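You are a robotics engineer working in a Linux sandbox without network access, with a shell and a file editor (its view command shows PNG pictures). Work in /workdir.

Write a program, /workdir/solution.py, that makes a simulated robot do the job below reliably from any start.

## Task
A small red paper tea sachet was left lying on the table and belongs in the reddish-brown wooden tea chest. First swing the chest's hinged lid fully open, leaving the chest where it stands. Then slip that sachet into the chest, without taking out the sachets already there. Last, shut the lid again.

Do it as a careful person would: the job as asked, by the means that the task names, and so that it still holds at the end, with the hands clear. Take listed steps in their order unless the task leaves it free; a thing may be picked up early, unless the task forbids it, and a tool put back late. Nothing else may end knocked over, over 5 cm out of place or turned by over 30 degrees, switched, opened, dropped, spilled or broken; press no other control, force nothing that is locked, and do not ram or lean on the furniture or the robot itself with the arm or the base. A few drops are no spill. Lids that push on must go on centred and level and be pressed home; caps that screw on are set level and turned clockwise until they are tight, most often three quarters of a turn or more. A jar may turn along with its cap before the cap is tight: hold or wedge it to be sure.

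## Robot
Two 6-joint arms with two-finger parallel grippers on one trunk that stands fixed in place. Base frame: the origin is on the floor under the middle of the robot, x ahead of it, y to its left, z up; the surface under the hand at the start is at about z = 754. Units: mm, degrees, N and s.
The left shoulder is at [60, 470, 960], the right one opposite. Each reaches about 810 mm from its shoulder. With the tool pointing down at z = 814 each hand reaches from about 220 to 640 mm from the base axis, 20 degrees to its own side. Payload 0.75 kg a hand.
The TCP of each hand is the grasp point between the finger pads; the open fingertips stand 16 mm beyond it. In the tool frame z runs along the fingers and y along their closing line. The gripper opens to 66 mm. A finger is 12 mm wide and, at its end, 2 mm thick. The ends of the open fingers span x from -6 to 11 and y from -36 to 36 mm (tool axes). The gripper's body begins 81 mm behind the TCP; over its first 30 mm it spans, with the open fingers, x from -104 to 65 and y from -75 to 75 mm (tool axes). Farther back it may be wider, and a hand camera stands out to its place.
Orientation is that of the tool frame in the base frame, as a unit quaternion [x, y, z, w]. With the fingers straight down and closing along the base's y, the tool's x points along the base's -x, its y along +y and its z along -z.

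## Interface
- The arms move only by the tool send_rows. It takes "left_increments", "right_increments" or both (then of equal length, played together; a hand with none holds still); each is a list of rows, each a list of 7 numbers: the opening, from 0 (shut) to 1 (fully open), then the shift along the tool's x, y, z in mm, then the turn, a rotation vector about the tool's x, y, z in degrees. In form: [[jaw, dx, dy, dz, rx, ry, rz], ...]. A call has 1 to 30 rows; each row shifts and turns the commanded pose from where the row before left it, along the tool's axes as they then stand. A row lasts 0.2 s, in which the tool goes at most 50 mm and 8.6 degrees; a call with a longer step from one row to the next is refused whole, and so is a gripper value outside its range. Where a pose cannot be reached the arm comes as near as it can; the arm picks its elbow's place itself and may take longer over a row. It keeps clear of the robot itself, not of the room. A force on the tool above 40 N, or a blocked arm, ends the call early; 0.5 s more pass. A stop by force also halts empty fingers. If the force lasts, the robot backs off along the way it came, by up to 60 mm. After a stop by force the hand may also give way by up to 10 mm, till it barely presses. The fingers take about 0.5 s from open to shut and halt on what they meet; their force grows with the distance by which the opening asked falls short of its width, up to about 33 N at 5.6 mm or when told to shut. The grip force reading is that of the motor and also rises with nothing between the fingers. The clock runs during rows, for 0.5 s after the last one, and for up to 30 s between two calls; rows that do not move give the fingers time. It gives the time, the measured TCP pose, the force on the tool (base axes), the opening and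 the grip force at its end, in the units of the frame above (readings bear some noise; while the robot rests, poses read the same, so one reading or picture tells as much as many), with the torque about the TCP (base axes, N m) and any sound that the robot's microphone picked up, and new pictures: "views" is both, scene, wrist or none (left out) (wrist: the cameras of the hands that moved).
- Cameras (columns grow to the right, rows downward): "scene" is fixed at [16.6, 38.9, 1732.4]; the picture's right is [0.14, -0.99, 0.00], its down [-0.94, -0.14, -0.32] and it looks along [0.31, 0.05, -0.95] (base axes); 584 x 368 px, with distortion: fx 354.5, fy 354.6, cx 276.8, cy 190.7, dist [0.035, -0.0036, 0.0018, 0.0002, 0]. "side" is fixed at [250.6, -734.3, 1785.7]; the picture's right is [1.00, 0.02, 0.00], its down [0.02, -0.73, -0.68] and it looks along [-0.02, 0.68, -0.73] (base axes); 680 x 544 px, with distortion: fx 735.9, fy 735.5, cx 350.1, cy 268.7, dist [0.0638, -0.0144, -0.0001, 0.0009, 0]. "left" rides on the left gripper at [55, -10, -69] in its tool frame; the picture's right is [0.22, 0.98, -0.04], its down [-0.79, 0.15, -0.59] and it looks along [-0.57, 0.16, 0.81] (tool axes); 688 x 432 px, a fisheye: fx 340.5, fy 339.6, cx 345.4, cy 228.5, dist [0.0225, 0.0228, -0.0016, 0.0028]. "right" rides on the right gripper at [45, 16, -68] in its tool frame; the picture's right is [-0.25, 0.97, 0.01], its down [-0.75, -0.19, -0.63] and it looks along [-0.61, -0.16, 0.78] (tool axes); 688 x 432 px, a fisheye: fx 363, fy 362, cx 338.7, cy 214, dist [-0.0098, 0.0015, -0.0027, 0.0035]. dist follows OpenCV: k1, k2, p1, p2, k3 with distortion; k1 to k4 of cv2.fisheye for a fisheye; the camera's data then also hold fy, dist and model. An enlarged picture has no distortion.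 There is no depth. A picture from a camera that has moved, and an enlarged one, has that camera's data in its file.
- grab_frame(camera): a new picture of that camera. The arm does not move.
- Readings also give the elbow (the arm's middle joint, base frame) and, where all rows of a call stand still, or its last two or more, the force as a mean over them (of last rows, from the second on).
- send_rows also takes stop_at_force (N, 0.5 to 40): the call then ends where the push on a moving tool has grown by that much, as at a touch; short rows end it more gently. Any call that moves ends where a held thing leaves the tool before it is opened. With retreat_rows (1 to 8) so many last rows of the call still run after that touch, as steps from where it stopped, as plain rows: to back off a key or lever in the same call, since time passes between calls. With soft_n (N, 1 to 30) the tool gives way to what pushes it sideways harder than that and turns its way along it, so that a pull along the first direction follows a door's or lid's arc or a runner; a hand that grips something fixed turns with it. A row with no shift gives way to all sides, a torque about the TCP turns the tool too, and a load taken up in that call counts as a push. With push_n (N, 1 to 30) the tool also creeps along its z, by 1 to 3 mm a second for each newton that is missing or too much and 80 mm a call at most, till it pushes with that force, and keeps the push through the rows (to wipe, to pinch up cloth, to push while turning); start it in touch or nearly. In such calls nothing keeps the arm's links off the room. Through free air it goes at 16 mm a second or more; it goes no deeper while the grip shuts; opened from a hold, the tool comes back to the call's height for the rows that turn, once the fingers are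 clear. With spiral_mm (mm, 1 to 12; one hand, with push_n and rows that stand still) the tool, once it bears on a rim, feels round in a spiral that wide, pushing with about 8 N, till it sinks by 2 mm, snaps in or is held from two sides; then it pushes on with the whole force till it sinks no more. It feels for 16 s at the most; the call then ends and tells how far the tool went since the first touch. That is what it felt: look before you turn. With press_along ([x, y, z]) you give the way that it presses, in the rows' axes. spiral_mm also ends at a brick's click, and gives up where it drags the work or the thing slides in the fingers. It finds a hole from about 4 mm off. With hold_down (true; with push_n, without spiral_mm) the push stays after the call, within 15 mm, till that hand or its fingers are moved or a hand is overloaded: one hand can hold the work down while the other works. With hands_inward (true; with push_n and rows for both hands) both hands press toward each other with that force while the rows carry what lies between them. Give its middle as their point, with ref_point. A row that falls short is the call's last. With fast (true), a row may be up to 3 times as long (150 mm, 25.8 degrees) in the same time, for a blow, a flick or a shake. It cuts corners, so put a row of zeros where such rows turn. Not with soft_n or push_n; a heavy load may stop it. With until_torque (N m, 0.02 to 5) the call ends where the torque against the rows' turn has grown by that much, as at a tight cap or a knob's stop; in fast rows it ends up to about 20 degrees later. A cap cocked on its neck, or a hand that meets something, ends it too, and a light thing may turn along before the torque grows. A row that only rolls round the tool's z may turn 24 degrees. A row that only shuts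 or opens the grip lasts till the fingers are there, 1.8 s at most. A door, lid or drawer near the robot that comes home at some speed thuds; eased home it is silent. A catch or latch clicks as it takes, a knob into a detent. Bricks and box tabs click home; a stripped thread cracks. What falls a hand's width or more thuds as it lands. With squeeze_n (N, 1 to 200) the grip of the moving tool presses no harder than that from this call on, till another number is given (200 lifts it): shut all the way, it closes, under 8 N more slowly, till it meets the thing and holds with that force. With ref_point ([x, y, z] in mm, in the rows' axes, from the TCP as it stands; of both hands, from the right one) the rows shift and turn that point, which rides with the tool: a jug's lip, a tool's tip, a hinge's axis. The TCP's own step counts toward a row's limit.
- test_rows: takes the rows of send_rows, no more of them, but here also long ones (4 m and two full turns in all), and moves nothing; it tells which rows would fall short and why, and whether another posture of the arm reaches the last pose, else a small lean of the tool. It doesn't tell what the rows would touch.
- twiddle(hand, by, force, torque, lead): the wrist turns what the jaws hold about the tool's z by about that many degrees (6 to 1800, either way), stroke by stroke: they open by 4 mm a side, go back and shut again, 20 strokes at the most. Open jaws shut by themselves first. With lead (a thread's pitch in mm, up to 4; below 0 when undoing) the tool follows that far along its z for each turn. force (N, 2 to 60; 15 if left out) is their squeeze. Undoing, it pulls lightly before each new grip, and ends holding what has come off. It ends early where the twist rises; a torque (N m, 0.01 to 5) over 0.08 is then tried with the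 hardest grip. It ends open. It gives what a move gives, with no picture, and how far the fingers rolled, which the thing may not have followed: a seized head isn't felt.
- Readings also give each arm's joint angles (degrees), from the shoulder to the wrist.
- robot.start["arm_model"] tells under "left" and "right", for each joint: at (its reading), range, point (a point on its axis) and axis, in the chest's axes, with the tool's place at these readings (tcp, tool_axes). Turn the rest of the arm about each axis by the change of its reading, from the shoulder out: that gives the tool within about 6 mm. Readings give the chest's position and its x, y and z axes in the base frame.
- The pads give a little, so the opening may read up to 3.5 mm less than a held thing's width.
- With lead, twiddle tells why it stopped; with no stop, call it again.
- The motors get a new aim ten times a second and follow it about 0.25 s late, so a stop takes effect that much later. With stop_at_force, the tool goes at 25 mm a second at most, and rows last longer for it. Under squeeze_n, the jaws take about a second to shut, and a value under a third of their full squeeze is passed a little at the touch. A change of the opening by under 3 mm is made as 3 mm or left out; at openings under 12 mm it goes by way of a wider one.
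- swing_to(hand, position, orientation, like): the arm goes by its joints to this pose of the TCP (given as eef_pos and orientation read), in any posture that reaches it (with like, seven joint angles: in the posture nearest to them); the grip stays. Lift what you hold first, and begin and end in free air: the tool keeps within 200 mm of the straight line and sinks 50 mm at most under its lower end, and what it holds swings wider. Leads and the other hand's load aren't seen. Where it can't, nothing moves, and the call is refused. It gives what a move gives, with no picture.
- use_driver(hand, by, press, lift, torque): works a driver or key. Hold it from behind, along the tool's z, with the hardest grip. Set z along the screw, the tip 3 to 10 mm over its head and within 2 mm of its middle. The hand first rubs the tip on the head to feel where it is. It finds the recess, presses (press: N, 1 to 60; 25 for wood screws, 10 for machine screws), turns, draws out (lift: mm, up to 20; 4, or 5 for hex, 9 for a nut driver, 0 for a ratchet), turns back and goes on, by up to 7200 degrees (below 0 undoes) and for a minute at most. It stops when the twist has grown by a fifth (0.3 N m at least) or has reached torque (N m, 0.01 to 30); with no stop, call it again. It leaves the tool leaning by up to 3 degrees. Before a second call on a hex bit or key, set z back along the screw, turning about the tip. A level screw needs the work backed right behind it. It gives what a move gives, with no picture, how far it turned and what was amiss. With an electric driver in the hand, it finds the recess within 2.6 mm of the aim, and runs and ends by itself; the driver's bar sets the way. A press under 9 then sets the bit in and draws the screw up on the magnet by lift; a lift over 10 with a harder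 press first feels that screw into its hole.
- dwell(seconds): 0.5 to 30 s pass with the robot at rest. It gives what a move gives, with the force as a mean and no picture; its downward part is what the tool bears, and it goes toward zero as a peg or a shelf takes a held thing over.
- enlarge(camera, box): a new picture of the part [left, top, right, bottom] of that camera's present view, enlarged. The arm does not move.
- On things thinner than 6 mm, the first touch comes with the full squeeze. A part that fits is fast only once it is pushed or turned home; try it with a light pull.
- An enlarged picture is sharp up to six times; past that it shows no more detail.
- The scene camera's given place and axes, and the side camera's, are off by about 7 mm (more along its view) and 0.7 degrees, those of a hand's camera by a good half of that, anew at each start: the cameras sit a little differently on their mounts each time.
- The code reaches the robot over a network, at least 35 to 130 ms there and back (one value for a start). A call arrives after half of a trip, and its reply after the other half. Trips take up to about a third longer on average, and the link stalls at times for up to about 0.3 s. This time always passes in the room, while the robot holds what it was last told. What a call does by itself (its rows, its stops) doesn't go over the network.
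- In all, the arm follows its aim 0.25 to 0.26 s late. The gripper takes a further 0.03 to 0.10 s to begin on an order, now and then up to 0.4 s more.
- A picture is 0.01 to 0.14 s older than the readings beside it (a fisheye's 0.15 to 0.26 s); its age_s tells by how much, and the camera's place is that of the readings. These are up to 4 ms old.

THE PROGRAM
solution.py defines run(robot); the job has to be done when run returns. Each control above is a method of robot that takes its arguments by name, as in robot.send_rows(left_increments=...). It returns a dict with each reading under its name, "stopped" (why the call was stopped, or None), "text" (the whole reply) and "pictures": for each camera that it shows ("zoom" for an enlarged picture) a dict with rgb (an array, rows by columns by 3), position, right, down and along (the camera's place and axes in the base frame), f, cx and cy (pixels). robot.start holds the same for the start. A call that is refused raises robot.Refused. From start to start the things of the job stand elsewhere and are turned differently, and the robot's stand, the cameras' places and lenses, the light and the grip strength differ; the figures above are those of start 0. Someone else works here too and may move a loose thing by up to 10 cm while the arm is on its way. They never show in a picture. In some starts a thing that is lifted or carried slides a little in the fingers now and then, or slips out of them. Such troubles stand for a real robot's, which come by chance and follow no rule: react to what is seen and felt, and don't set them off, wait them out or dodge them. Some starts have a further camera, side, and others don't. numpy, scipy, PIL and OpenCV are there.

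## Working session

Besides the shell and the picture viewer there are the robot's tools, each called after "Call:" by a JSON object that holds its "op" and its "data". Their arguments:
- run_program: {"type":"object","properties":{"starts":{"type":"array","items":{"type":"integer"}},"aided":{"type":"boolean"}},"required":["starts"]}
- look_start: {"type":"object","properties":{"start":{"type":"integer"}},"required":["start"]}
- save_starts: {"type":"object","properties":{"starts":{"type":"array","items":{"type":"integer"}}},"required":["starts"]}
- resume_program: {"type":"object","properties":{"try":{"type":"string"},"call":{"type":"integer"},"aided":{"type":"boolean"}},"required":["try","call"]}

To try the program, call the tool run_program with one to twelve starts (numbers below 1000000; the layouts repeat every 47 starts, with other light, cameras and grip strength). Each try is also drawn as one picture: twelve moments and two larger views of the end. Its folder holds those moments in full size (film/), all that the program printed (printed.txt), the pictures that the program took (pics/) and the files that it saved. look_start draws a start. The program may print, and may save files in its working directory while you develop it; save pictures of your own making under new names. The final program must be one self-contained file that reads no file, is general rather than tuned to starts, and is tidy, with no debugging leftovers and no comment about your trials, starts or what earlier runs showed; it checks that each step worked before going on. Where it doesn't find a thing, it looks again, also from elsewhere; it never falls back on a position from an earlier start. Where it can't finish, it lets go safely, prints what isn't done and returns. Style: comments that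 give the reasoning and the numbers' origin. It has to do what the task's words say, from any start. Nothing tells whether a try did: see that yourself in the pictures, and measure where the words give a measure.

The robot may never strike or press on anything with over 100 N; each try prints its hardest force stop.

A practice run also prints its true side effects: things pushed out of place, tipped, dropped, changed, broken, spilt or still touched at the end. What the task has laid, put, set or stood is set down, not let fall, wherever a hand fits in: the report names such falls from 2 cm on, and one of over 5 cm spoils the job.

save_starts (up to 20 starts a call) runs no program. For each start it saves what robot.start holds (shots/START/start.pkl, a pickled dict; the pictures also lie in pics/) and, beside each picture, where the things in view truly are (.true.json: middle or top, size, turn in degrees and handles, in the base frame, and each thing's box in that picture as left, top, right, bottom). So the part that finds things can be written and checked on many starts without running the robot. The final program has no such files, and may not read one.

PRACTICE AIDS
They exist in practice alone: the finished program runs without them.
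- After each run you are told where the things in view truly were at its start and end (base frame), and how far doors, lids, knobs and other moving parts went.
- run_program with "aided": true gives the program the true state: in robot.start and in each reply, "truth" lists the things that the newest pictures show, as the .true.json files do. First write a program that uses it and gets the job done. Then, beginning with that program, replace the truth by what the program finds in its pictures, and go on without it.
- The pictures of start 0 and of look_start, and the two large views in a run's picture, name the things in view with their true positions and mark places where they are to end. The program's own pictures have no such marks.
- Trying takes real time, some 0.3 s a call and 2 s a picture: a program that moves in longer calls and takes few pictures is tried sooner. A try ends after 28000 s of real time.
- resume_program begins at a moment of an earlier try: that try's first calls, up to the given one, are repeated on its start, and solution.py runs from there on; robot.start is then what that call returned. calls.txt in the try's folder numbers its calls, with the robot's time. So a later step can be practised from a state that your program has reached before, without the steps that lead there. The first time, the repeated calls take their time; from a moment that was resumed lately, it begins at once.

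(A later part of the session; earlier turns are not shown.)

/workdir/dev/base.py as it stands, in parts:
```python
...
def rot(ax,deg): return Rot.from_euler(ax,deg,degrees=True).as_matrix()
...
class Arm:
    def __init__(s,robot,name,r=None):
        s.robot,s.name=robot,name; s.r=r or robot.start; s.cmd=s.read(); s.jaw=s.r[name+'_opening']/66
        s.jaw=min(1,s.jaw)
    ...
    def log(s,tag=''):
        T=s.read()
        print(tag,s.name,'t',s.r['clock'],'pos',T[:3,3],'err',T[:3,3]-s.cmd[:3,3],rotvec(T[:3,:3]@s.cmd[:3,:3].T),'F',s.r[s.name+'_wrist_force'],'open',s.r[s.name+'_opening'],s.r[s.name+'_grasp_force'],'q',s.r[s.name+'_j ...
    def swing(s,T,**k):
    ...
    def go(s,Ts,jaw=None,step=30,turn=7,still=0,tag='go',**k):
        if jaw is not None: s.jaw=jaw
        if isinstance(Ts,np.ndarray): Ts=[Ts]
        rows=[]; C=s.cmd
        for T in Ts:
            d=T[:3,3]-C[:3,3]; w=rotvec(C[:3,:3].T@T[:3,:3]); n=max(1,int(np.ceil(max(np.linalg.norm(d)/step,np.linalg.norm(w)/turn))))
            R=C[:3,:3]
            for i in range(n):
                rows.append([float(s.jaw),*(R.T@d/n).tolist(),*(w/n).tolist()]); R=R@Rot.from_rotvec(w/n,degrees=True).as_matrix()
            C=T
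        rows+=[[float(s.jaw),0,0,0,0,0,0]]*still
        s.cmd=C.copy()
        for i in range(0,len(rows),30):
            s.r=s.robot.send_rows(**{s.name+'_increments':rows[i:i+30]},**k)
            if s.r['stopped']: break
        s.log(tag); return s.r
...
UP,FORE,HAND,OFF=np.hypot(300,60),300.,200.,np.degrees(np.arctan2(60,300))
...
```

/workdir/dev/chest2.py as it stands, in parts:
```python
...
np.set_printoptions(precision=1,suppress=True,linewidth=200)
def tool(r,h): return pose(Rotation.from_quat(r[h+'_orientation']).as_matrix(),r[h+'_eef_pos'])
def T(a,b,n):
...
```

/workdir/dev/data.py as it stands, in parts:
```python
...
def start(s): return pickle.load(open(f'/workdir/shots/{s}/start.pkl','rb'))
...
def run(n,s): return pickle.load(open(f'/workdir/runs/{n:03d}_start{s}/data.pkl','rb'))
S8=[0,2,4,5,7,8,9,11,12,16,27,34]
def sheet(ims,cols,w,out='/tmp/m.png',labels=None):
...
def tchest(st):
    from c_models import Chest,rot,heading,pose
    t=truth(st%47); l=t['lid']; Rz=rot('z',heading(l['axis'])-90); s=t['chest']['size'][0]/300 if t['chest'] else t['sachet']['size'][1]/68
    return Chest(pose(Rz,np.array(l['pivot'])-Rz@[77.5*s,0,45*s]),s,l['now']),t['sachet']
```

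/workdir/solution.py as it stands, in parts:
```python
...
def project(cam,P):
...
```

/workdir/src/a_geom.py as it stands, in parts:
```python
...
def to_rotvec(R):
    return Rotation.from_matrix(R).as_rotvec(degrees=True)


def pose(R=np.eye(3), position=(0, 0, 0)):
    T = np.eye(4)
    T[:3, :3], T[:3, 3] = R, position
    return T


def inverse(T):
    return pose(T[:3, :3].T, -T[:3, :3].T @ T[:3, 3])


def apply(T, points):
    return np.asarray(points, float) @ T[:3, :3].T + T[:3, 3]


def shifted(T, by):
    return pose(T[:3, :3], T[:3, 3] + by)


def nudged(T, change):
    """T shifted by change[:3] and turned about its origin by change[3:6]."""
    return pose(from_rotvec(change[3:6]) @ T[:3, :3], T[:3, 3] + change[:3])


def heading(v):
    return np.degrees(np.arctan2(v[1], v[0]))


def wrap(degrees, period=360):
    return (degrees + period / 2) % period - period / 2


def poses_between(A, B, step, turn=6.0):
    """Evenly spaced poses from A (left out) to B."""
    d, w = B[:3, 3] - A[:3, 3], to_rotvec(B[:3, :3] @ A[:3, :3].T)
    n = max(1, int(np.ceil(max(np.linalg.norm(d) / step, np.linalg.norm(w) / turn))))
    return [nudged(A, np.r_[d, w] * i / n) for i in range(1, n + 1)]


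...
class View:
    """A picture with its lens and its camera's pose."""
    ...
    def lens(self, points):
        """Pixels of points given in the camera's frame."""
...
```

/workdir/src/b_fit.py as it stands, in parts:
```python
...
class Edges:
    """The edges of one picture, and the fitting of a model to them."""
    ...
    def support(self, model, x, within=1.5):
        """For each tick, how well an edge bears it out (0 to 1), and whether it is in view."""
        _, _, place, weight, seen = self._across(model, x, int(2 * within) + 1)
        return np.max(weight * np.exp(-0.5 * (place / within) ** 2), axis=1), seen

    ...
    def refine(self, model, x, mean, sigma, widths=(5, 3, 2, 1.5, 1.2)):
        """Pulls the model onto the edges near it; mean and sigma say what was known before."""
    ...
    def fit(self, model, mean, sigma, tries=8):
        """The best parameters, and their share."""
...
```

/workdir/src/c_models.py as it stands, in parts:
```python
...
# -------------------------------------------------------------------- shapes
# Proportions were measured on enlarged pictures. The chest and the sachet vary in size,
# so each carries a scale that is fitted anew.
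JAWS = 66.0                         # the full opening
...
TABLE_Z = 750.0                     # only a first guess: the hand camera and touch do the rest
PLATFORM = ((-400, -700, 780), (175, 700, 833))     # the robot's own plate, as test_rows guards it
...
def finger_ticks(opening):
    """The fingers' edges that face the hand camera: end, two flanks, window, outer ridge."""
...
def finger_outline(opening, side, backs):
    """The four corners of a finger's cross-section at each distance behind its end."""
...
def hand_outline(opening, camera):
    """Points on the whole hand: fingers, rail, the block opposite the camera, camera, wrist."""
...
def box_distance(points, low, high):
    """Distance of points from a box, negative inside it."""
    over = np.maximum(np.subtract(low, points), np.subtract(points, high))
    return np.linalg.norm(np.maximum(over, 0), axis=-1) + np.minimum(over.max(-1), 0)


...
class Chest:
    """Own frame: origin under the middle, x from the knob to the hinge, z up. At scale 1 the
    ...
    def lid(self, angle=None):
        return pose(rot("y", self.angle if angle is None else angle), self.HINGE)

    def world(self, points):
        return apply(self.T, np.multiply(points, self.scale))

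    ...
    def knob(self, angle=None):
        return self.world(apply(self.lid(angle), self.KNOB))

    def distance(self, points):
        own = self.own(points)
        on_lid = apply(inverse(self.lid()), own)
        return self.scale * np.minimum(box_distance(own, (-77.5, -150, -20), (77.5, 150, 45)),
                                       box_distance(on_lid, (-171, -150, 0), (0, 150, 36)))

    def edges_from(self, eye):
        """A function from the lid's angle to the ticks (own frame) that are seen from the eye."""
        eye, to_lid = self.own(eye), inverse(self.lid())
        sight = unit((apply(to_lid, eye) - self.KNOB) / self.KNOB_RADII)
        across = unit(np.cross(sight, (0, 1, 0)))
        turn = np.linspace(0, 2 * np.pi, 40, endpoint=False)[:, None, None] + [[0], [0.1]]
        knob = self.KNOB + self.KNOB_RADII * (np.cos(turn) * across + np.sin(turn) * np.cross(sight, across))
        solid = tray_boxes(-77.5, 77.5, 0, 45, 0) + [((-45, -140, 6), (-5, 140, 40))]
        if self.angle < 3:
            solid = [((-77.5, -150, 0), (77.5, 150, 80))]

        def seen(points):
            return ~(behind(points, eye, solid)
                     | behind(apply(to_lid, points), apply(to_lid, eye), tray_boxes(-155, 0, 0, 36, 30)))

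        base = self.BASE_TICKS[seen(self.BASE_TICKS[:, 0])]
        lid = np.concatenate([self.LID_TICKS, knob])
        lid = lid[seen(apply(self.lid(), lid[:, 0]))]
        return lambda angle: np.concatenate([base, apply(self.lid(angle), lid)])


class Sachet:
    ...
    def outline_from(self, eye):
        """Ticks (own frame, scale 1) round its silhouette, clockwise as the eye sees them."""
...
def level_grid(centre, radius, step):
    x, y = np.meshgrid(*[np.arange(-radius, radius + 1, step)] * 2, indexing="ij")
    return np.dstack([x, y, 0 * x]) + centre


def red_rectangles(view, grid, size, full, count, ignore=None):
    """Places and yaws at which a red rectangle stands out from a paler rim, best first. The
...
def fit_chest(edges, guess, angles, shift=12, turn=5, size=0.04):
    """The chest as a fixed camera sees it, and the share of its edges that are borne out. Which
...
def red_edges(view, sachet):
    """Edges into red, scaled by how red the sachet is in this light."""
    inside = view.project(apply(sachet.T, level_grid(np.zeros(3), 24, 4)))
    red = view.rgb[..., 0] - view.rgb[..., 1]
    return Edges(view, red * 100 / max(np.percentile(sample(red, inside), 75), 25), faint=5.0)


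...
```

```bash
cd /workdir && cat > src/d_arm.py <<'E'
from c_models import *  #SRC
# ---------------------------------------------------------------------- arms

class Setback(Exception):
    """A step did not go as planned; the hands withdraw and the step is planned anew."""


def downward(yaw, pitch=0.0):
    """The tool pointing down with its camera looking along yaw, then swung forward by pitch."""
    return rot("z", yaw) @ rot("y", 180 - pitch)


def placing(R, tool_point, place):
    """The tool pose that puts a point of the tool frame at a place."""
    return pose(R, place - R @ tool_point)


class Arm:
    """One arm. Its methods take true poses, in the frame in which the things were found. How
    the readings differ from those is learnt anew from each picture of the hand camera."""

    # Links and joint ranges as arm_model gives them (its third joint does not move).
    UPPER, CRANK, FORE, HAND = 305.9, 11.31, 300.0, 199.75
    LOW, HIGH = np.array([-175, -104, 2, -175, -105, -175]), np.array([175, 70, 178, 175, 126, 175])

    def __init__(self, robot, name):
        self.robot, self.name, self.reply = robot, name, robot.start
        self.side = 1 if name == "left" else -1
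        self.shoulder = np.add(robot.start["chest position"], (60, 470 * self.side, 0))
        self.command, self.jaw = self.read(), min(self.opening, JAWS)
        self.way = np.zeros(6)          # which way each joint last turned, -1 to 1
        self.offset = np.zeros(3)       # true minus read position, base axes
        self.twist = np.eye(3)          # true against read orientation, tool axes
        self.camera, self.camera_share = None, 0.0

    @property
    def opening(self):
        return self.reply[self.name + "_opening"]

    @property
    def joints(self):
        return np.delete(self.reply[self.name + "_joint angles"], 2)

    def read(self):
        return pose(Rotation.from_quat(self.reply[self.name + "_orientation"]).as_matrix(),
                    self.reply[self.name + "_eef_pos"])

    def tool(self):
        return shifted(self.read() @ pose(self.twist), self.offset)

    def as_read(self, T):
        return shifted(T @ pose(self.twist.T), -self.offset)

    def learn(self, T):
        """Takes T as where the tool truly is."""
        self.offset, self.twist = T[:3, 3] - self.read()[:3, 3], self.read()[:3, :3].T @ T[:3, :3]

    # ---- kinematics

    def forward(self, q):
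        base = rot("z", -self.side * q[0])
        fore = base @ rot("y", q[1] + q[2])
        R = fore @ rot("z", -self.side * q[3]) @ rot("y", q[4]) @ rot("z", -self.side * q[5])
        return pose(R, self.shoulder + self.UPPER * (base @ rot("y", q[1] + self.CRANK))[:, 2]
                    + self.FORE * fore[:, 2] + self.HAND * R[:, 2])

    def wrist(self, T):
        return T[:3, 3] - self.HAND * T[:3, 2] - self.shoulder

    def posture(self, T, near=None):
        """Joint angles for T, elbow up; of the wrist's two ways, the one nearer to `near`."""
        w = self.wrist(T)
        d = np.linalg.norm(w)
        lean, above, below = np.degrees(np.arccos(np.clip(
            [w[2] / d, (self.UPPER ** 2 + d * d - self.FORE ** 2) / (2 * self.UPPER * d),
             (self.FORE ** 2 + d * d - self.UPPER ** 2) / (2 * self.FORE * d)], -1, 1)))
        R = (rot("z", heading(w)) @ rot("y", lean + below)).T @ T[:3, :3]
        roll = 0 if near is None else -self.side * near[3]
        roll += wrap(heading(R[:, 2]) - roll, 180)
        R = rot("z", -roll) @ R
        return np.array([-self.side * heading(w), lean - above - self.CRANK, above + below + self.CRANK,
                         -self.side * roll, heading(R[[2, 0], 2]), -self.side * heading(R[1, [1, 0]])])

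    def ease(self, T, opening=JAWS):
        """How much room the arm has at T, in mm or degrees, whichever limit is nearest: reach,
        joint ranges, a straight wrist (where its two roll joints whirl) or the robot's plate."""
        T = self.as_read(T)
        q = self.posture(T)
        return min(595 - np.linalg.norm(self.wrist(T)), *(q - self.LOW - 3), *(self.HIGH - 3 - q),
                   abs(q[4]) - 5, box_distance(apply(T, self.outline(opening)), *PLATFORM).min())

    def outline(self, opening):
        return hand_outline(opening, self.camera[:3, 3])

    # ---- moving

    def _rows(self, poses, jaws):
        rows, at = [], self.command
        for target, jaw in zip(poses, jaws):
            for T in poses_between(at, target, 48, 8.4):
                step, at = inverse(at) @ T, T
                rows.append([jaw / JAWS, *step[:3, 3].tolist(), *to_rotvec(step[:3, :3]).tolist()])
        return rows

    def _send(self, rows, **options):
        for first in range(0, len(rows), 30):
            self.reply = self.robot.send_rows(**{self.name + "_increments": rows[first:first + 30]}, **options)
            if self.reply["stopped"] or "out of reach" in self.reply["text"]:
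                self.command = self.read()      # the robot, too, goes on from where it got to
                log('STOP', self.reply["stopped"], [l for l in self.reply["text"].split("\n") if not l.startswith(("left_", "right_", "chest"))])  #DBG
                raise Setback(self.reply["stopped"] or "the arm fell short")

    def move(self, *targets, step=25, jaw=None, **options):
        """Through the targets in straight lines, at most `step` mm a row. Friction makes each
        joint trail its command, by an amount that depends on which way it turns (measured from
        the joint readings; the shoulder's grows with its lever), so the command leads by that."""
        self.jaw = self.jaw if jaw is None else float(jaw)
        at, q, led = self.tool(), self.posture(self.read(), self.joints), []
        for target in targets:
            for T in poses_between(at, target, step):
                T = self.as_read(T)
                before, q = q, self.posture(T, q)
                self.way = np.clip(self.way + wrap(q - before) / 0.15, -1, 1)
                rising = np.array([0.17, -0.1, 0.25, 0.1, 0.25, 0.2])
                falling = np.array([-0.14, -np.hypot(*self.wrist(T)[:2]) / 190, -0.85, -0.45, -0.35, -0.12])
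                led.append(self.forward(q + falling + (rising - falling) * (self.way + 1) / 2))
            at = target
        rows, self.command = self._rows(led, [self.jaw] * len(led)), led[-1]
        self._send(rows, **options)
        log('  move', self.name[0], self.reply['clock'], at[:3, 3], 'err', self.tool()[:3, 3] - at[:3, 3], to_rotvec(at[:3, :3].T @ self.tool()[:3, :3]), 'F', self.reply[self.name + '_wrist_force'], 'op', self.opening, 'q', self.joints.round())  #DBG

    def grip(self, opening, **options):
        self.jaw = float(opening)
        self._send([[self.jaw / JAWS, 0, 0, 0, 0, 0, 0]] * 3, **options)
        log('  grip', self.reply['clock'], opening, options, self.opening, self.reply[self.name + '_grasp_force'])  #DBG

    def swing(self, T):
        """By the joints, through free air, so that the wrist never winds up against a stop."""
        T = self.as_read(T)
        self.reply = self.robot.swing_to(hand=self.name, position=T[:3, 3].tolist(),
                                         orientation=Rotation.from_matrix(T[:3, :3]).as_quat().tolist(),
                                         like=np.insert(self.posture(T), 2, 0).tolist())
        self.command = self.read() if self.reply["stopped"] else T
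        log('  swing', self.name[0], self.reply['clock'], T[:3, 3], self.read()[:3, 3] - T[:3, 3], self.joints.round(), self.reply["stopped"])  #DBG
        if self.reply["stopped"]:
            raise Setback(self.reply["stopped"])

    # ---- seeing

    def look(self):
        """A picture of the hand camera, posed where that camera truly is. Its mount is some
        3 mm off the given place; the fingers, which it always shows, tell by how much."""
        view = View(self.robot.grab_frame(camera=self.name)["pictures"][self.name])
        if self.camera_share < 0.8:
            given, fingers = inverse(self.read()) @ view.pose, finger_ticks(self.opening)
            x, share = Edges(view).fit(lambda x: apply(inverse(nudged(given, x)), fingers),
                                       np.zeros(6), [4, 4, 4, 0.4, 0.4, 0.4])
            log('  camera', self.name, x, share)  #DBG
            if share >= self.camera_share:
                self.camera, self.camera_share = nudged(given, x * (share > 0.5)), share
        view.pose = self.tool() @ self.camera
        return view

    def finger_mask(self, view):
        """1 where the fingers hide the scene. The fisheye bends them, so they go in short pieces."""
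        mask = np.zeros(view.rgb.shape[:2], np.float32)
        for side in (-1, 1):
            for back in range(0, 80, 8):
                piece = finger_outline(self.opening, side, (back, back + 8))
                pixels = np.clip(view.lens(apply(inverse(self.camera), piece)), -3000, 3000)
                cv2.fillConvexPoly(mask, cv2.convexHull(pixels.astype(np.int32)), 1)
        return cv2.dilate(mask, np.ones((7, 7)))

    def sight_chest(self, view, chest, angles, shift, turn, swing):
        """Where the tool truly is, judged by the chest in its picture; the lid's angle; and the
        share borne out. The fit starts from each of the angles; the last three numbers say how
        far off the tool's place, its turn and the angle may be."""
        edges, tool, found = Edges(view), self.tool(), []
        edges.hidden = self.finger_mask(view)
        sigma = np.array([shift] * 3 + [turn] * 3 + [swing])
        for angle in angles:
            x = mean = np.r_[np.zeros(6), angle]
            for search in (True, False):    # the second round knows better which edges are hidden
                eye = (nudged(tool, x) @ self.camera)[:3, 3]
                shape = Chest(chest.T, chest.scale, x[6]).edges_from(eye)

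                def model(x):
                    return apply(inverse(nudged(tool, x) @ self.camera) @ chest.T, shape(x[6]) * chest.scale)

                x = edges.fit(model, mean, sigma)[0] if search else edges.refine(model, x, mean, sigma)
            found.append((nudged(tool, x), x[6], edges.share(model, x)))
            found[-1] += (model(x),)  #DBG
        best = max(found, key=lambda f: f[2]); show('chest', edges, best[3]); found = [best[:3]]  #DBG
        return max(found, key=lambda f: f[2])

    def sight_sachet(self, view, sachet, shift, turn):
        """Where the tool truly is, judged by the lying sachet, and the share borne out."""
        edges, tool = red_edges(view, sachet), self.tool()
        edges.hidden = self.finger_mask(view)
        shape = apply(sachet.T, sachet.outline_from(view.pose[:3, 3]) * sachet.scale)
        x, share = edges.fit(lambda x: apply(inverse(nudged(tool, x) @ self.camera), shape),
                             np.zeros(6), [shift] * 3 + [turn] * 3)
        show('sachet', edges, apply(inverse(nudged(tool, x) @ self.camera), shape))  #DBG
        return nudged(tool, x), share


E
cat > dev/dbg.py <<'E'
import numpy as np, cv2, sys
np.set_printoptions(precision=1,suppress=True,linewidth=220)
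_f=[None]; SHOWN=[]; OFFLINE=[False]
def log(*a):
    a=[round(float(x),2) if isinstance(x,(float,np.floating)) else x for x in a]
    if OFFLINE[0]: return print(*a)
    if _f[0] is None: _f[0]=open('log.txt','w')
    print(*a,file=_f[0],flush=True)
def show(tag,edges,pts):
    view=edges.view; im=view.rgb.astype(np.uint8).copy(); borne,seen=edges.support(lambda x:pts,0)
    for p,b,s in zip(view.lens(pts[:,0]),borne,seen):
        if s: cv2.circle(im,(int(p[0]*16),int(p[1]*16)),16,(0,255,0) if b>.4 else (0,128,255),-1,cv2.LINE_AA,4)
    SHOWN.append(im if OFFLINE[0] else 0)
    if not OFFLINE[0]: cv2.imwrite('fit%02d_%s.jpg'%(len(SHOWN),tag),im[:,:,::-1]); log('   [fit%02d]'%len(SHOWN))
E
cat > dev/off.py <<'E'
import sys,time,builtins; sys.path.insert(0,'/workdir/dev'); sys.path.insert(0,'/workdir/src')
from data import *; from vis import *; import dbg; from dbg import SHOWN
dbg.OFFLINE[0]=True; builtins.log=lambda *a:None; builtins.show=dbg.show
class Fake:
    def __init__(s,r): s.start=s.r=r
    def grab_frame(s,camera): return s.r
E
cat > dev/t_hand.py <<'E'
from off import *; from d_arm import *
for st in S8:
    r=run(8,st); tc,ts=tchest(st); v=View(r['park']['pictures']['scene'])
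    c=red_rectangles(v,level_grid((500,0,TABLE_Z+60),600,5),(175,315),.14,3)
    ch,q=fit_chest(Edges(View(r['zchest']['pictures']['zoom'])),Chest(shifted(c[0],-60*UP),1,0),(0,7,14,21))
    f=Fake(r['park']); a=Arm(f,'left'); a.look(); o=[]
    for k in ('k90','k40'):
        f.r=a.reply=r[k]; t0=time.time()
        T,ang,sh=a.sight_chest(a.look(),ch,*(((0,5,10,15,20,25),14,3,2) if k=='k90' else ((ch.angle,),4,1.5,1)))
        a.learn(T); ch.angle=ang
        o+=[a.offset,to_rotvec(a.twist),round(ang-tc.angle,1),round(sh,2),round(time.time()-t0,1)]
    print(st,round(a.camera_share,2),*o)
sheet(SHOWN[::2],4,480)
E
cd dev && python3 t_hand.py
```

```text
0 0.88 [-11.5  -6.5   5.5] [ 1.9 -2.9  4. ] 0.1 0.73 1.2 [-23.7  -9.    0.6] [ 1.7 -5.8  4.1] -0.2 0.69 0.2
2 0.85 [-13.2 -21.9  12.5] [ 2.8 -0.5 -0. ] 0.1 0.81 1.5 [-18.3 -23.4   8.1] [2.9 0.3 0.4] -0.2 0.82 0.2
4 0.83 [  1.9 -10.3   6.9] [-2.1  1.8 -4.6] -0.2 0.79 1.3 [ -5.9 -13.1   8.1] [-2.2 -0.9 -4.9] -0.4 0.7 0.1
5 0.88 [ -5.4 -12.6   5.4] [ 2.5 -0.3  3.3] 0.0 0.71 1.4 [-11.9 -17.8   2.7] [ 2.6 -1.   3.2] 0.1 0.67 0.2
7 0.82 [ 7.7 -2.1 24.3] [ 0.8 -1.   1.5] 0.0 0.83 1.5 [ 1.2 -1.9 18.3] [ 1.3 -0.7  1.7] 0.3 0.81 0.1
8 0.85 [ 7.4 -5.5 15.1] [-0.3  0.5 -1.7] 0.0 0.83 1.4 [ 1.6 -5.8 16.8] [ 0.3  0.5 -1.1] 0.4 0.73 0.2
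9 0.89 [-1.5 23.6  5.3] [-1.1  1.9  3.4] 0.0 0.78 1.4 [-5.2 21.2  6.5] [-0.8  0.5  3.1] 0.1 0.68 0.2
11 0.87 [-15.1  27.1  -3. ] [-2.6  4.3 -7.6] -0.2 0.86 1.5 [-17.3  29.5  -2. ] [-2.6  3.2 -8.1] -0.2 0.84 0.2
12 0.88 [-27.5  -4.3  -3.4] [ 1.5 -0.7  1.1] -1.2 0.69 1.4 [-31.3  -6.2   1.9] [ 1.  -1.9  1. ] -0.3 0.64 0.3
16 0.82 [  2.9 -14.8  10.3] [-1.5  0.3  2.1] 0.2 0.85 1.5 [ -0.6 -19.9  10.5] [-1.3  0.6  2. ] 0.4 0.82 0.1
27 0.8 [0.2 1.3 8.4] [1.3 3.  2.9] 0.1 0.85 1.4 [-5.  -2.1  7.1] [1.7 3.3 2.8] 0.2 0.81 0.1
34 0.86 [-4.8 -4.1  5.7] [ 0.4 -0.6 -4. ] -0.2 0.82 1.3 [-10.   -6.6   5.7] [ 0.8 -0.1 -3.9] -0.2 0.82 0.2
```

```bash
cd /workdir && python3 - <<'E'
s=open('src/c_models.py').read()
a=s.index('    def distance(self, points):'); b=s.index('    def edges_from')
s=s[:a]+'''    def with_lid_at(self, angle):
        return Chest(self.T, self.scale, angle)

    def distance(self, points):
        """Of points from the base and the lid, the knob left aside."""
        own = self.own(points)
        on_lid = apply(inverse(self.lid()), own)
        return self.scale * np.minimum(box_distance(own, (-77.5, -150, -20), (77.5, 150, 45)),
                                       box_distance(on_lid, (-155, -150, 0), (0, 150, 36)))

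'''+s[b:]
open('src/c_models.py','w').write(s)
s=open('src/d_arm.py').read()
s=s.replace("Chest(chest.T, chest.scale, x[6]).edges_from(eye)","chest.with_lid_at(x[6]).edges_from(eye)")
open('src/d_arm.py','w').write(s)
E
cat > src/e_job.py <<'E'
from d_arm import *  #SRC
# ------------------------------------------------------------------- the job

class Job:
    def __init__(self, robot):
        self.robot = robot
        self.arms = [Arm(robot, "left"), Arm(robot, "right")]
        self.fixed = [name for name in ("scene", "side") if name in robot.start["pictures"]]
        self.chest = None

    def park(self, arm):
        arm.swing(pose(downward(0), (270, 450 * arm.side, 1080)))

    def enlarged(self, camera, view, points):
        """An enlarged picture, from a fixed camera, of the part that holds the points."""
        pixels = view.project(points)
        middle, half = (pixels.max(0) + pixels.min(0)) / 2, np.maximum(np.ptp(pixels, axis=0) / 2 + 15, 50)
        box = np.r_[np.maximum(middle - half, 0), np.minimum(middle + half, view.size)]
        return View(self.robot.enlarge(camera=camera, box=box.astype(int).tolist())["pictures"]["zoom"])

    def find_chest(self, angles):
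        for camera in self.fixed:
            view = View(self.robot.grab_frame(camera=camera)["pictures"][camera])
            for T in red_rectangles(view, level_grid((500, 0, TABLE_Z + 60), 600, 5), (175, 315), 0.14, 3):
                guess = Chest(shifted(T, -60 * UP), 1.0, 0)
                close = self.enlarged(camera, view, guess.world([(x, y, z) for x in (-90, 90) for y in (-165, 165) for z in (0, 120)]))
                chest, share = fit_chest(Edges(close), guess, angles)
                log('chest', camera, chest.T[:3, 3], chest.yaw, chest.scale, chest.angle, share)  #DBG
                if share > 0.62:
                    self.chest = chest
                    return
        raise Setback("the chest was not found")

    def locate_by_chest(self, arm, rough=False, angles=None):
        view = arm.look()
        spread = (14, 3, 2) if rough else (5, 1.5, 1.5)
        T, angle, share = arm.sight_chest(view, self.chest, angles or [self.chest.angle], *spread)
        log('  sight chest', T[:3, 3] - arm.tool()[:3, 3], to_rotvec(arm.tool()[:3, :3].T @ T[:3, :3]), 'angle', angle, 'share', share)  #DBG
        if share < 0.5:
            raise Setback("the hand camera does not show the chest where it was")
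        arm.learn(T)
        self.chest.angle = angle

    def at_knob(self, angle, roll, pitch):
        """The tool pinching the knob, with the lid at `angle`. It is rolled about the knob's
        axis; its pitch is taken against the lid, 90 being square to the lid's front."""
        R = self.chest.T[:3, :3] @ rot("y", angle) @ rot("x", roll) @ downward(0, pitch)
        return placing(R, (3, 0, 9), self.chest.knob(angle))

    def plan_lid(self):
        """The arm, and its pose for each angle of the lid, that leave most room along the arc."""
        plans = []
        for arm in self.arms:
            for roll in range(-60, 61, 15):
                for shut in (25, 35, 45):
                    for opened in (125, 140, 155):
                        def grasp(angle, roll=roll, shut=shut, opened=opened):
                            return self.at_knob(angle, roll, shut + (opened - shut) * angle / Chest.OPEN)
                        way = [grasp(a) for a in np.linspace(0, Chest.OPEN, 7)]
                        way += [way[0] @ pose(position=(0, 0, -90)), way[-1] @ pose(position=(0, 0, -70))]
                        room = min(arm.ease(T, 40) for T in way)
                        plans.append((min(room, 20) - abs(roll) / 15 - abs(shut - 45) / 10 - abs(opened - 135) / 10, room, arm, grasp))
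        _, room, arm, grasp = max(plans, key=lambda p: p[0])
        log('lid plan', arm.name, room, grasp.__defaults__)  #DBG
        return arm, grasp

    def swing_lid(self, goal):
        arm, grasp = self.plan_lid()
        chest = self.chest
        back = lambda T, mm: T @ pose(position=(0, 0, -mm))
        first = back(grasp(max(chest.angle, 8)), 90)
        arm.swing(shifted(first, max(0, 990 - first[2, 3]) * UP))
        arm.move(first, jaw=45)
        self.locate_by_chest(arm, True, [0, 5, 10, 15, 20, 25] if goal > 45 else None)
        arm.move(back(grasp(chest.angle), 35))
        self.locate_by_chest(arm)
        for _ in range(3):
            arm.move(grasp(chest.angle), step=10)
            self.locate_by_chest(arm)
            miss = (inverse(arm.tool()) @ grasp(chest.angle))[:3, 3]
            log(' knob miss', miss)  #DBG
            if np.linalg.norm(miss) < 2.5:
                break
        tell(self)  #DBG
        arm.grip(0, squeeze_n=20)
        self.locate_by_chest(arm); log(' knob miss', (inverse(arm.tool()) @ grasp(chest.angle))[:3, 3])  #DBG
        tell(self)  #DBG
        at = chest.angle
        for to in ((30, 60, 80, 92, 95) if goal > 45 else (60, 30, 8, 0, -2)):
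            arm.move(*[grasp(a) for a in np.linspace(at, to, 2 + int(abs(to - at) / 4))[1:]])
            at = to
            T, angle, share = arm.sight_chest(arm.look(), chest, [to], 5, 1.5, 2)
            log('  mid', to, angle, share, T[:3, 3] - arm.tool()[:3, 3], (inverse(T) @ grasp(angle))[:3, 3])
            tell(self)  #DBG
        chest.angle = goal
        arm.grip(40)
        arm.move(back(arm.tool(), 70))
        self.locate_by_chest(arm)
        tell(self)  #DBG


def run(robot):
    job = Job(robot)
    for arm in job.arms:
        job.park(arm)
        arm.look()
    job.find_chest((0, 7, 14, 21))
    job.swing_lid(92)
    job.swing_lid(0)
E
cat >> dev/dbg.py <<'E'
_t0={}
def tell(job):
    if 'truth' not in job.robot.start: return
    th=job.robot.grab_frame(camera='scene')['truth']
    th=th['things'] if isinstance(th,dict) else th
    o=[]
    for t in th:
        if t['name']=='tea chest lid':
            v=np.r_[t['pivot'],np.degrees(np.arctan2(t['axis'][1],t['axis'][0]))]; o+=['chest moved',v-_t0.setdefault('c',v),'lid',t['now']]
    log('   TRUTH',*o)
E
cat > dev/build.py <<'E'
import sys,glob,re
final='final' in sys.argv
out=''
for f in sorted(glob.glob('/workdir/src/*.py')):
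    for l in open(f):
        if l.rstrip().endswith('#SRC') or (final and l.rstrip().endswith('#DBG')): continue
        out+=l
if not final:
    out=open('/workdir/dev/dbg.py').read()+out
    for f in sys.argv[1:]: out+='\n'+open(f).read()
open('/workdir/solution.py','w').write(out.rstrip()+'\n'); compile(out,'s','exec'); print(len(out.split('\n')),'lines')
E
python3 dev/build.py
```

```text
820 lines
```

Call:
{"op": "run_program", "data": {"starts": [1,9,7], "aided": true}}

```text
start 1: the program crashed; ended at 48 s after 59 calls; force stops 1, the hardest at 49 N; side effects: tea chest lid is still touched; picture: runs/010_start1/film.png
truly, at the start (base frame, mm): tea chest lid middle [446.0, 225.0, 815.0], turned to -0.0 degrees (shut 0.0, open 92.0); tea sachet middle [282.0, 7.0, 748.0], turned -33.0 degrees; tea chest middle [446.0, 225.0, 767.0], turned -83.0 degrees; napkin middle [283.0, -293.0, 746.0], its own corners [[324.0, -195.0, 746.0], [323.0, -196.0, 747.0], [332.0, -384.0, 747.0], [334.0, -384.0, 746.0]], 52% lying open; bread plate middle [499.0, -249.0, 756.0], turned 139.0 degrees; fork middle [399.0, -302.0, 752.0], turned -79.0 degrees
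truly, at the end (base frame, mm): tea chest lid middle [471.0, 236.0, 869.0], turned to 70.3 degrees (shut 0.0, open 92.0); tea sachet middle [282.0, 7.0, 748.0], turned -33.0 degrees; tea chest top [397.0, 228.0, 751.0], turned -84.0 degrees; tea sachet middle [380.0, 190.0, 780.0], turned -84.0 degrees; tea sachet middle [374.0, 190.0, 780.0], turned -84.0 degrees; tea sachet middle [369.0, 189.0, 780.0], turned -84.0 degrees; tea sachet middle [363.0, 189.0, 780.0], turned -84.0 degrees; tea sachet middle [357.0, 188.0, 780.0], turned -84.0 degrees; tea sachet middle [352.0, 188.0, 780.0], turned -84.0 degrees; tea chest middle [397.0, 228.0, 767.0], turned -84.0 degrees; tea sachet middle [365.0, 329.0, 780.0], turned -84.0 degrees; tea sachet middle [359.0, 329.0, 780.0], turned -84.0 degrees; tea sachet middle [354.0, 327.0, 780.0], turned -84.0 degrees; tea sachet middle [348.0, 327.0, 780.0], turned -84.0 degrees; tea sachet middle [342.0, 327.0, 780.0], turned -84.0 degrees; napkin middle [283.0, -293.0, 746.0], its own corners [[324.0, -195.0, 746.0], [323.0, -196.0, 747.0], [332.0, -384.0, 747.0], [334.0, -384.0, 746.0]], 52% lying open
truly, parts that move: tea chest lid turns from 0 (shut) to 92 (open) degrees: -0 at the start, -0 to 92 on the way, 70.3 at the end
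Traceback (most recent call last):
  File "solution.py", line 819, in run
    job.swing_lid(0)
    ~~~~~~~~~~~~~^^^
  File "solution.py", line 800, in swing_lid
    arm.move(*[grasp(a) for a in np.linspace(at, to, 2 + int(abs(to - at) / 4))[1:]])
    ~~~~~~~~^^^^^^^^^^^^^^^^^^^^^^^^^^^^^^^^^^^^^^^^^^^^^^^^^^^^^^^^^^^^^^^^^^^^^^^^^
  File "solution.py", line 634, in move
    self._send(rows, **options)
    ~~~~~~~~~~^^^^^^^^^^^^^^^^^
  File "solution.py", line 616, in _send
    raise Setback(self.reply["stopped"] or "the arm fell short")
<run_path>.Setback: stopped in row 7 (left hand): the force on the tool passed its limit at 49 N (the readings are from after the stop); the commanded pose is now the measured one

start 9: the program crashed; ended at 15 s after 17 calls; force stops 0; side effects: tea chest lid is still touched; picture: runs/010_start9/film.png
truly, at the start (base frame, mm): tea chest lid middle [602.0, 63.0, 840.0], turned to 15.4 degrees (shut 0.0, open 92.0); tea sachet middle [437.0, -25.0, 749.0], turned -112.0 degrees; napkin middle [315.0, -335.0, 747.0], its own corners [[364.0, -241.0, 747.0], [364.0, -242.0, 748.0], [355.0, -430.0, 747.0], [358.0, -430.0, 747.0]], 52% lying open; fork middle [410.0, -287.0, 752.0], turned -78.0 degrees; tea sachet middle [551.0, 12.0, 783.0], turned -76.0 degrees; tea sachet middle [533.0, 83.0, 783.0], turned -76.0 degrees; tea sachet middle [514.0, 156.0, 783.0], turned -76.0 degrees
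truly, at the end (base frame, mm): tea chest lid middle [603.0, 63.0, 840.0], turned to 15.4 degrees (shut 0.0, open 92.0); tea sachet middle [437.0, -25.0, 749.0], turned -112.0 degrees; tea chest top [593.0, 61.0, 752.0], turned -76.0 degrees; tea sachet middle [551.0, 12.0, 783.0], turned -76.0 degrees; tea sachet middle [533.0, 84.0, 783.0], turned -76.0 degrees; tea sachet middle [557.0, 13.0, 784.0], turned -76.0 degrees; tea sachet middle [539.0, 85.0, 784.0], turned -76.0 degrees; tea sachet middle [563.0, 15.0, 784.0], turned -76.0 degrees; tea sachet middle [545.0, 88.0, 784.0], turned -76.0 degrees; tea sachet middle [569.0, 16.0, 784.0], turned -76.0 degrees; tea sachet middle [551.0, 89.0, 784.0], turned -76.0 degrees; tea sachet middle [575.0, 18.0, 784.0], turned -76.0 degrees; tea sachet middle [557.0, 89.0, 784.0], turned -76.0 degrees; tea chest middle [593.0, 61.0, 769.0], turned -76.0 degrees; tea sachet middle [515.0, 157.0, 783.0], turned -76.0 degrees; tea sachet middle [521.0, 158.0, 784.0], turned -76.0 degrees
truly, parts that move: tea chest lid turns from 0 (shut) to 92 (open) degrees: 15.4 at the start, 15.4 to 15.4 on the way, 15.4 at the end
Traceback (most recent call last):
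  File "solution.py", line 818, in run
    job.swing_lid(92)
    ~~~~~~~~~~~~~^^^^
  File "solution.py", line 789, in swing_lid
    self.locate_by_chest(arm)
    ~~~~~~~~~~~~~~~~~~~~^^^^^
  File "solution.py", line 750, in locate_by_chest
    raise Setback("the hand camera does not show the chest where it was")
<run_path>.Setback: the hand camera does not show the chest where it was

start 7: the program ran to its end; ended at 56 s after 74 calls; force stops 0; side effects: tea chest was pushed out of place; picture: runs/010_start7/film.png
truly, at the start (base frame, mm): tea chest lid middle [385.0, 22.0, 817.0], turned to 7.6 degrees (shut 0.0, open 92.0); tea sachet middle [224.0, 3.0, 742.0], turned -172.0 degrees; tea chest middle [382.0, 22.0, 761.0], turned -96.0 degrees; bread plate middle [454.0, -339.0, 751.0], turned 84.0 degrees; fork middle [309.0, -364.0, 746.0], turned -73.0 degrees; napkin middle [197.0, -342.0, 741.0], its own corners [[255.0, -253.0, 741.0], [255.0, -254.0, 742.0], [228.0, -440.0, 742.0], [230.0, -440.0, 741.0]], 52% lying open
truly, at the end (base frame, mm): tea chest lid middle [555.0, 1.0, 859.0], turned to 82.2 degrees (shut 0.0, open 92.0); tea sachet middle [224.0, 3.0, 742.0], turned -172.0 degrees; tea chest top [467.0, 9.0, 746.0], turned -95.0 degrees; tea sachet middle [421.0, 47.0, 774.0], turned -95.0 degrees; tea sachet middle [415.0, -20.0, 774.0], turned -95.0 degrees; tea sachet middle [427.0, 46.0, 774.0], turned -95.0 degrees; tea sachet middle [421.0, -21.0, 774.0], turned -95.0 degrees; tea sachet middle [432.0, 47.0, 774.0], turned -95.0 degrees; tea sachet middle [426.0, -21.0, 774.0], turned -95.0 degrees; tea sachet middle [438.0, 47.0, 774.0], turned -95.0 degrees; tea sachet middle [432.0, -22.0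, 774.0], turned -95.0 degrees; tea sachet middle [443.0, 45.0, 774.0], turned -95.0 degrees; tea sachet middle [437.0, -22.0, 774.0], turned -95.0 degrees; tea sachet middle [449.0, 46.0, 774.0], turned -95.0 degrees; tea sachet middle [443.0, -24.0, 774.0], turned -95.0 degrees; tea sachet middle [427.0, 116.0, 774.0], turned -95.0 degrees
truly, parts that move: tea chest lid turns from 0 (shut) to 92 (open) degrees: 7.6 at the start, 7.5 to 82.2 on the way, 82.2 at the end
```

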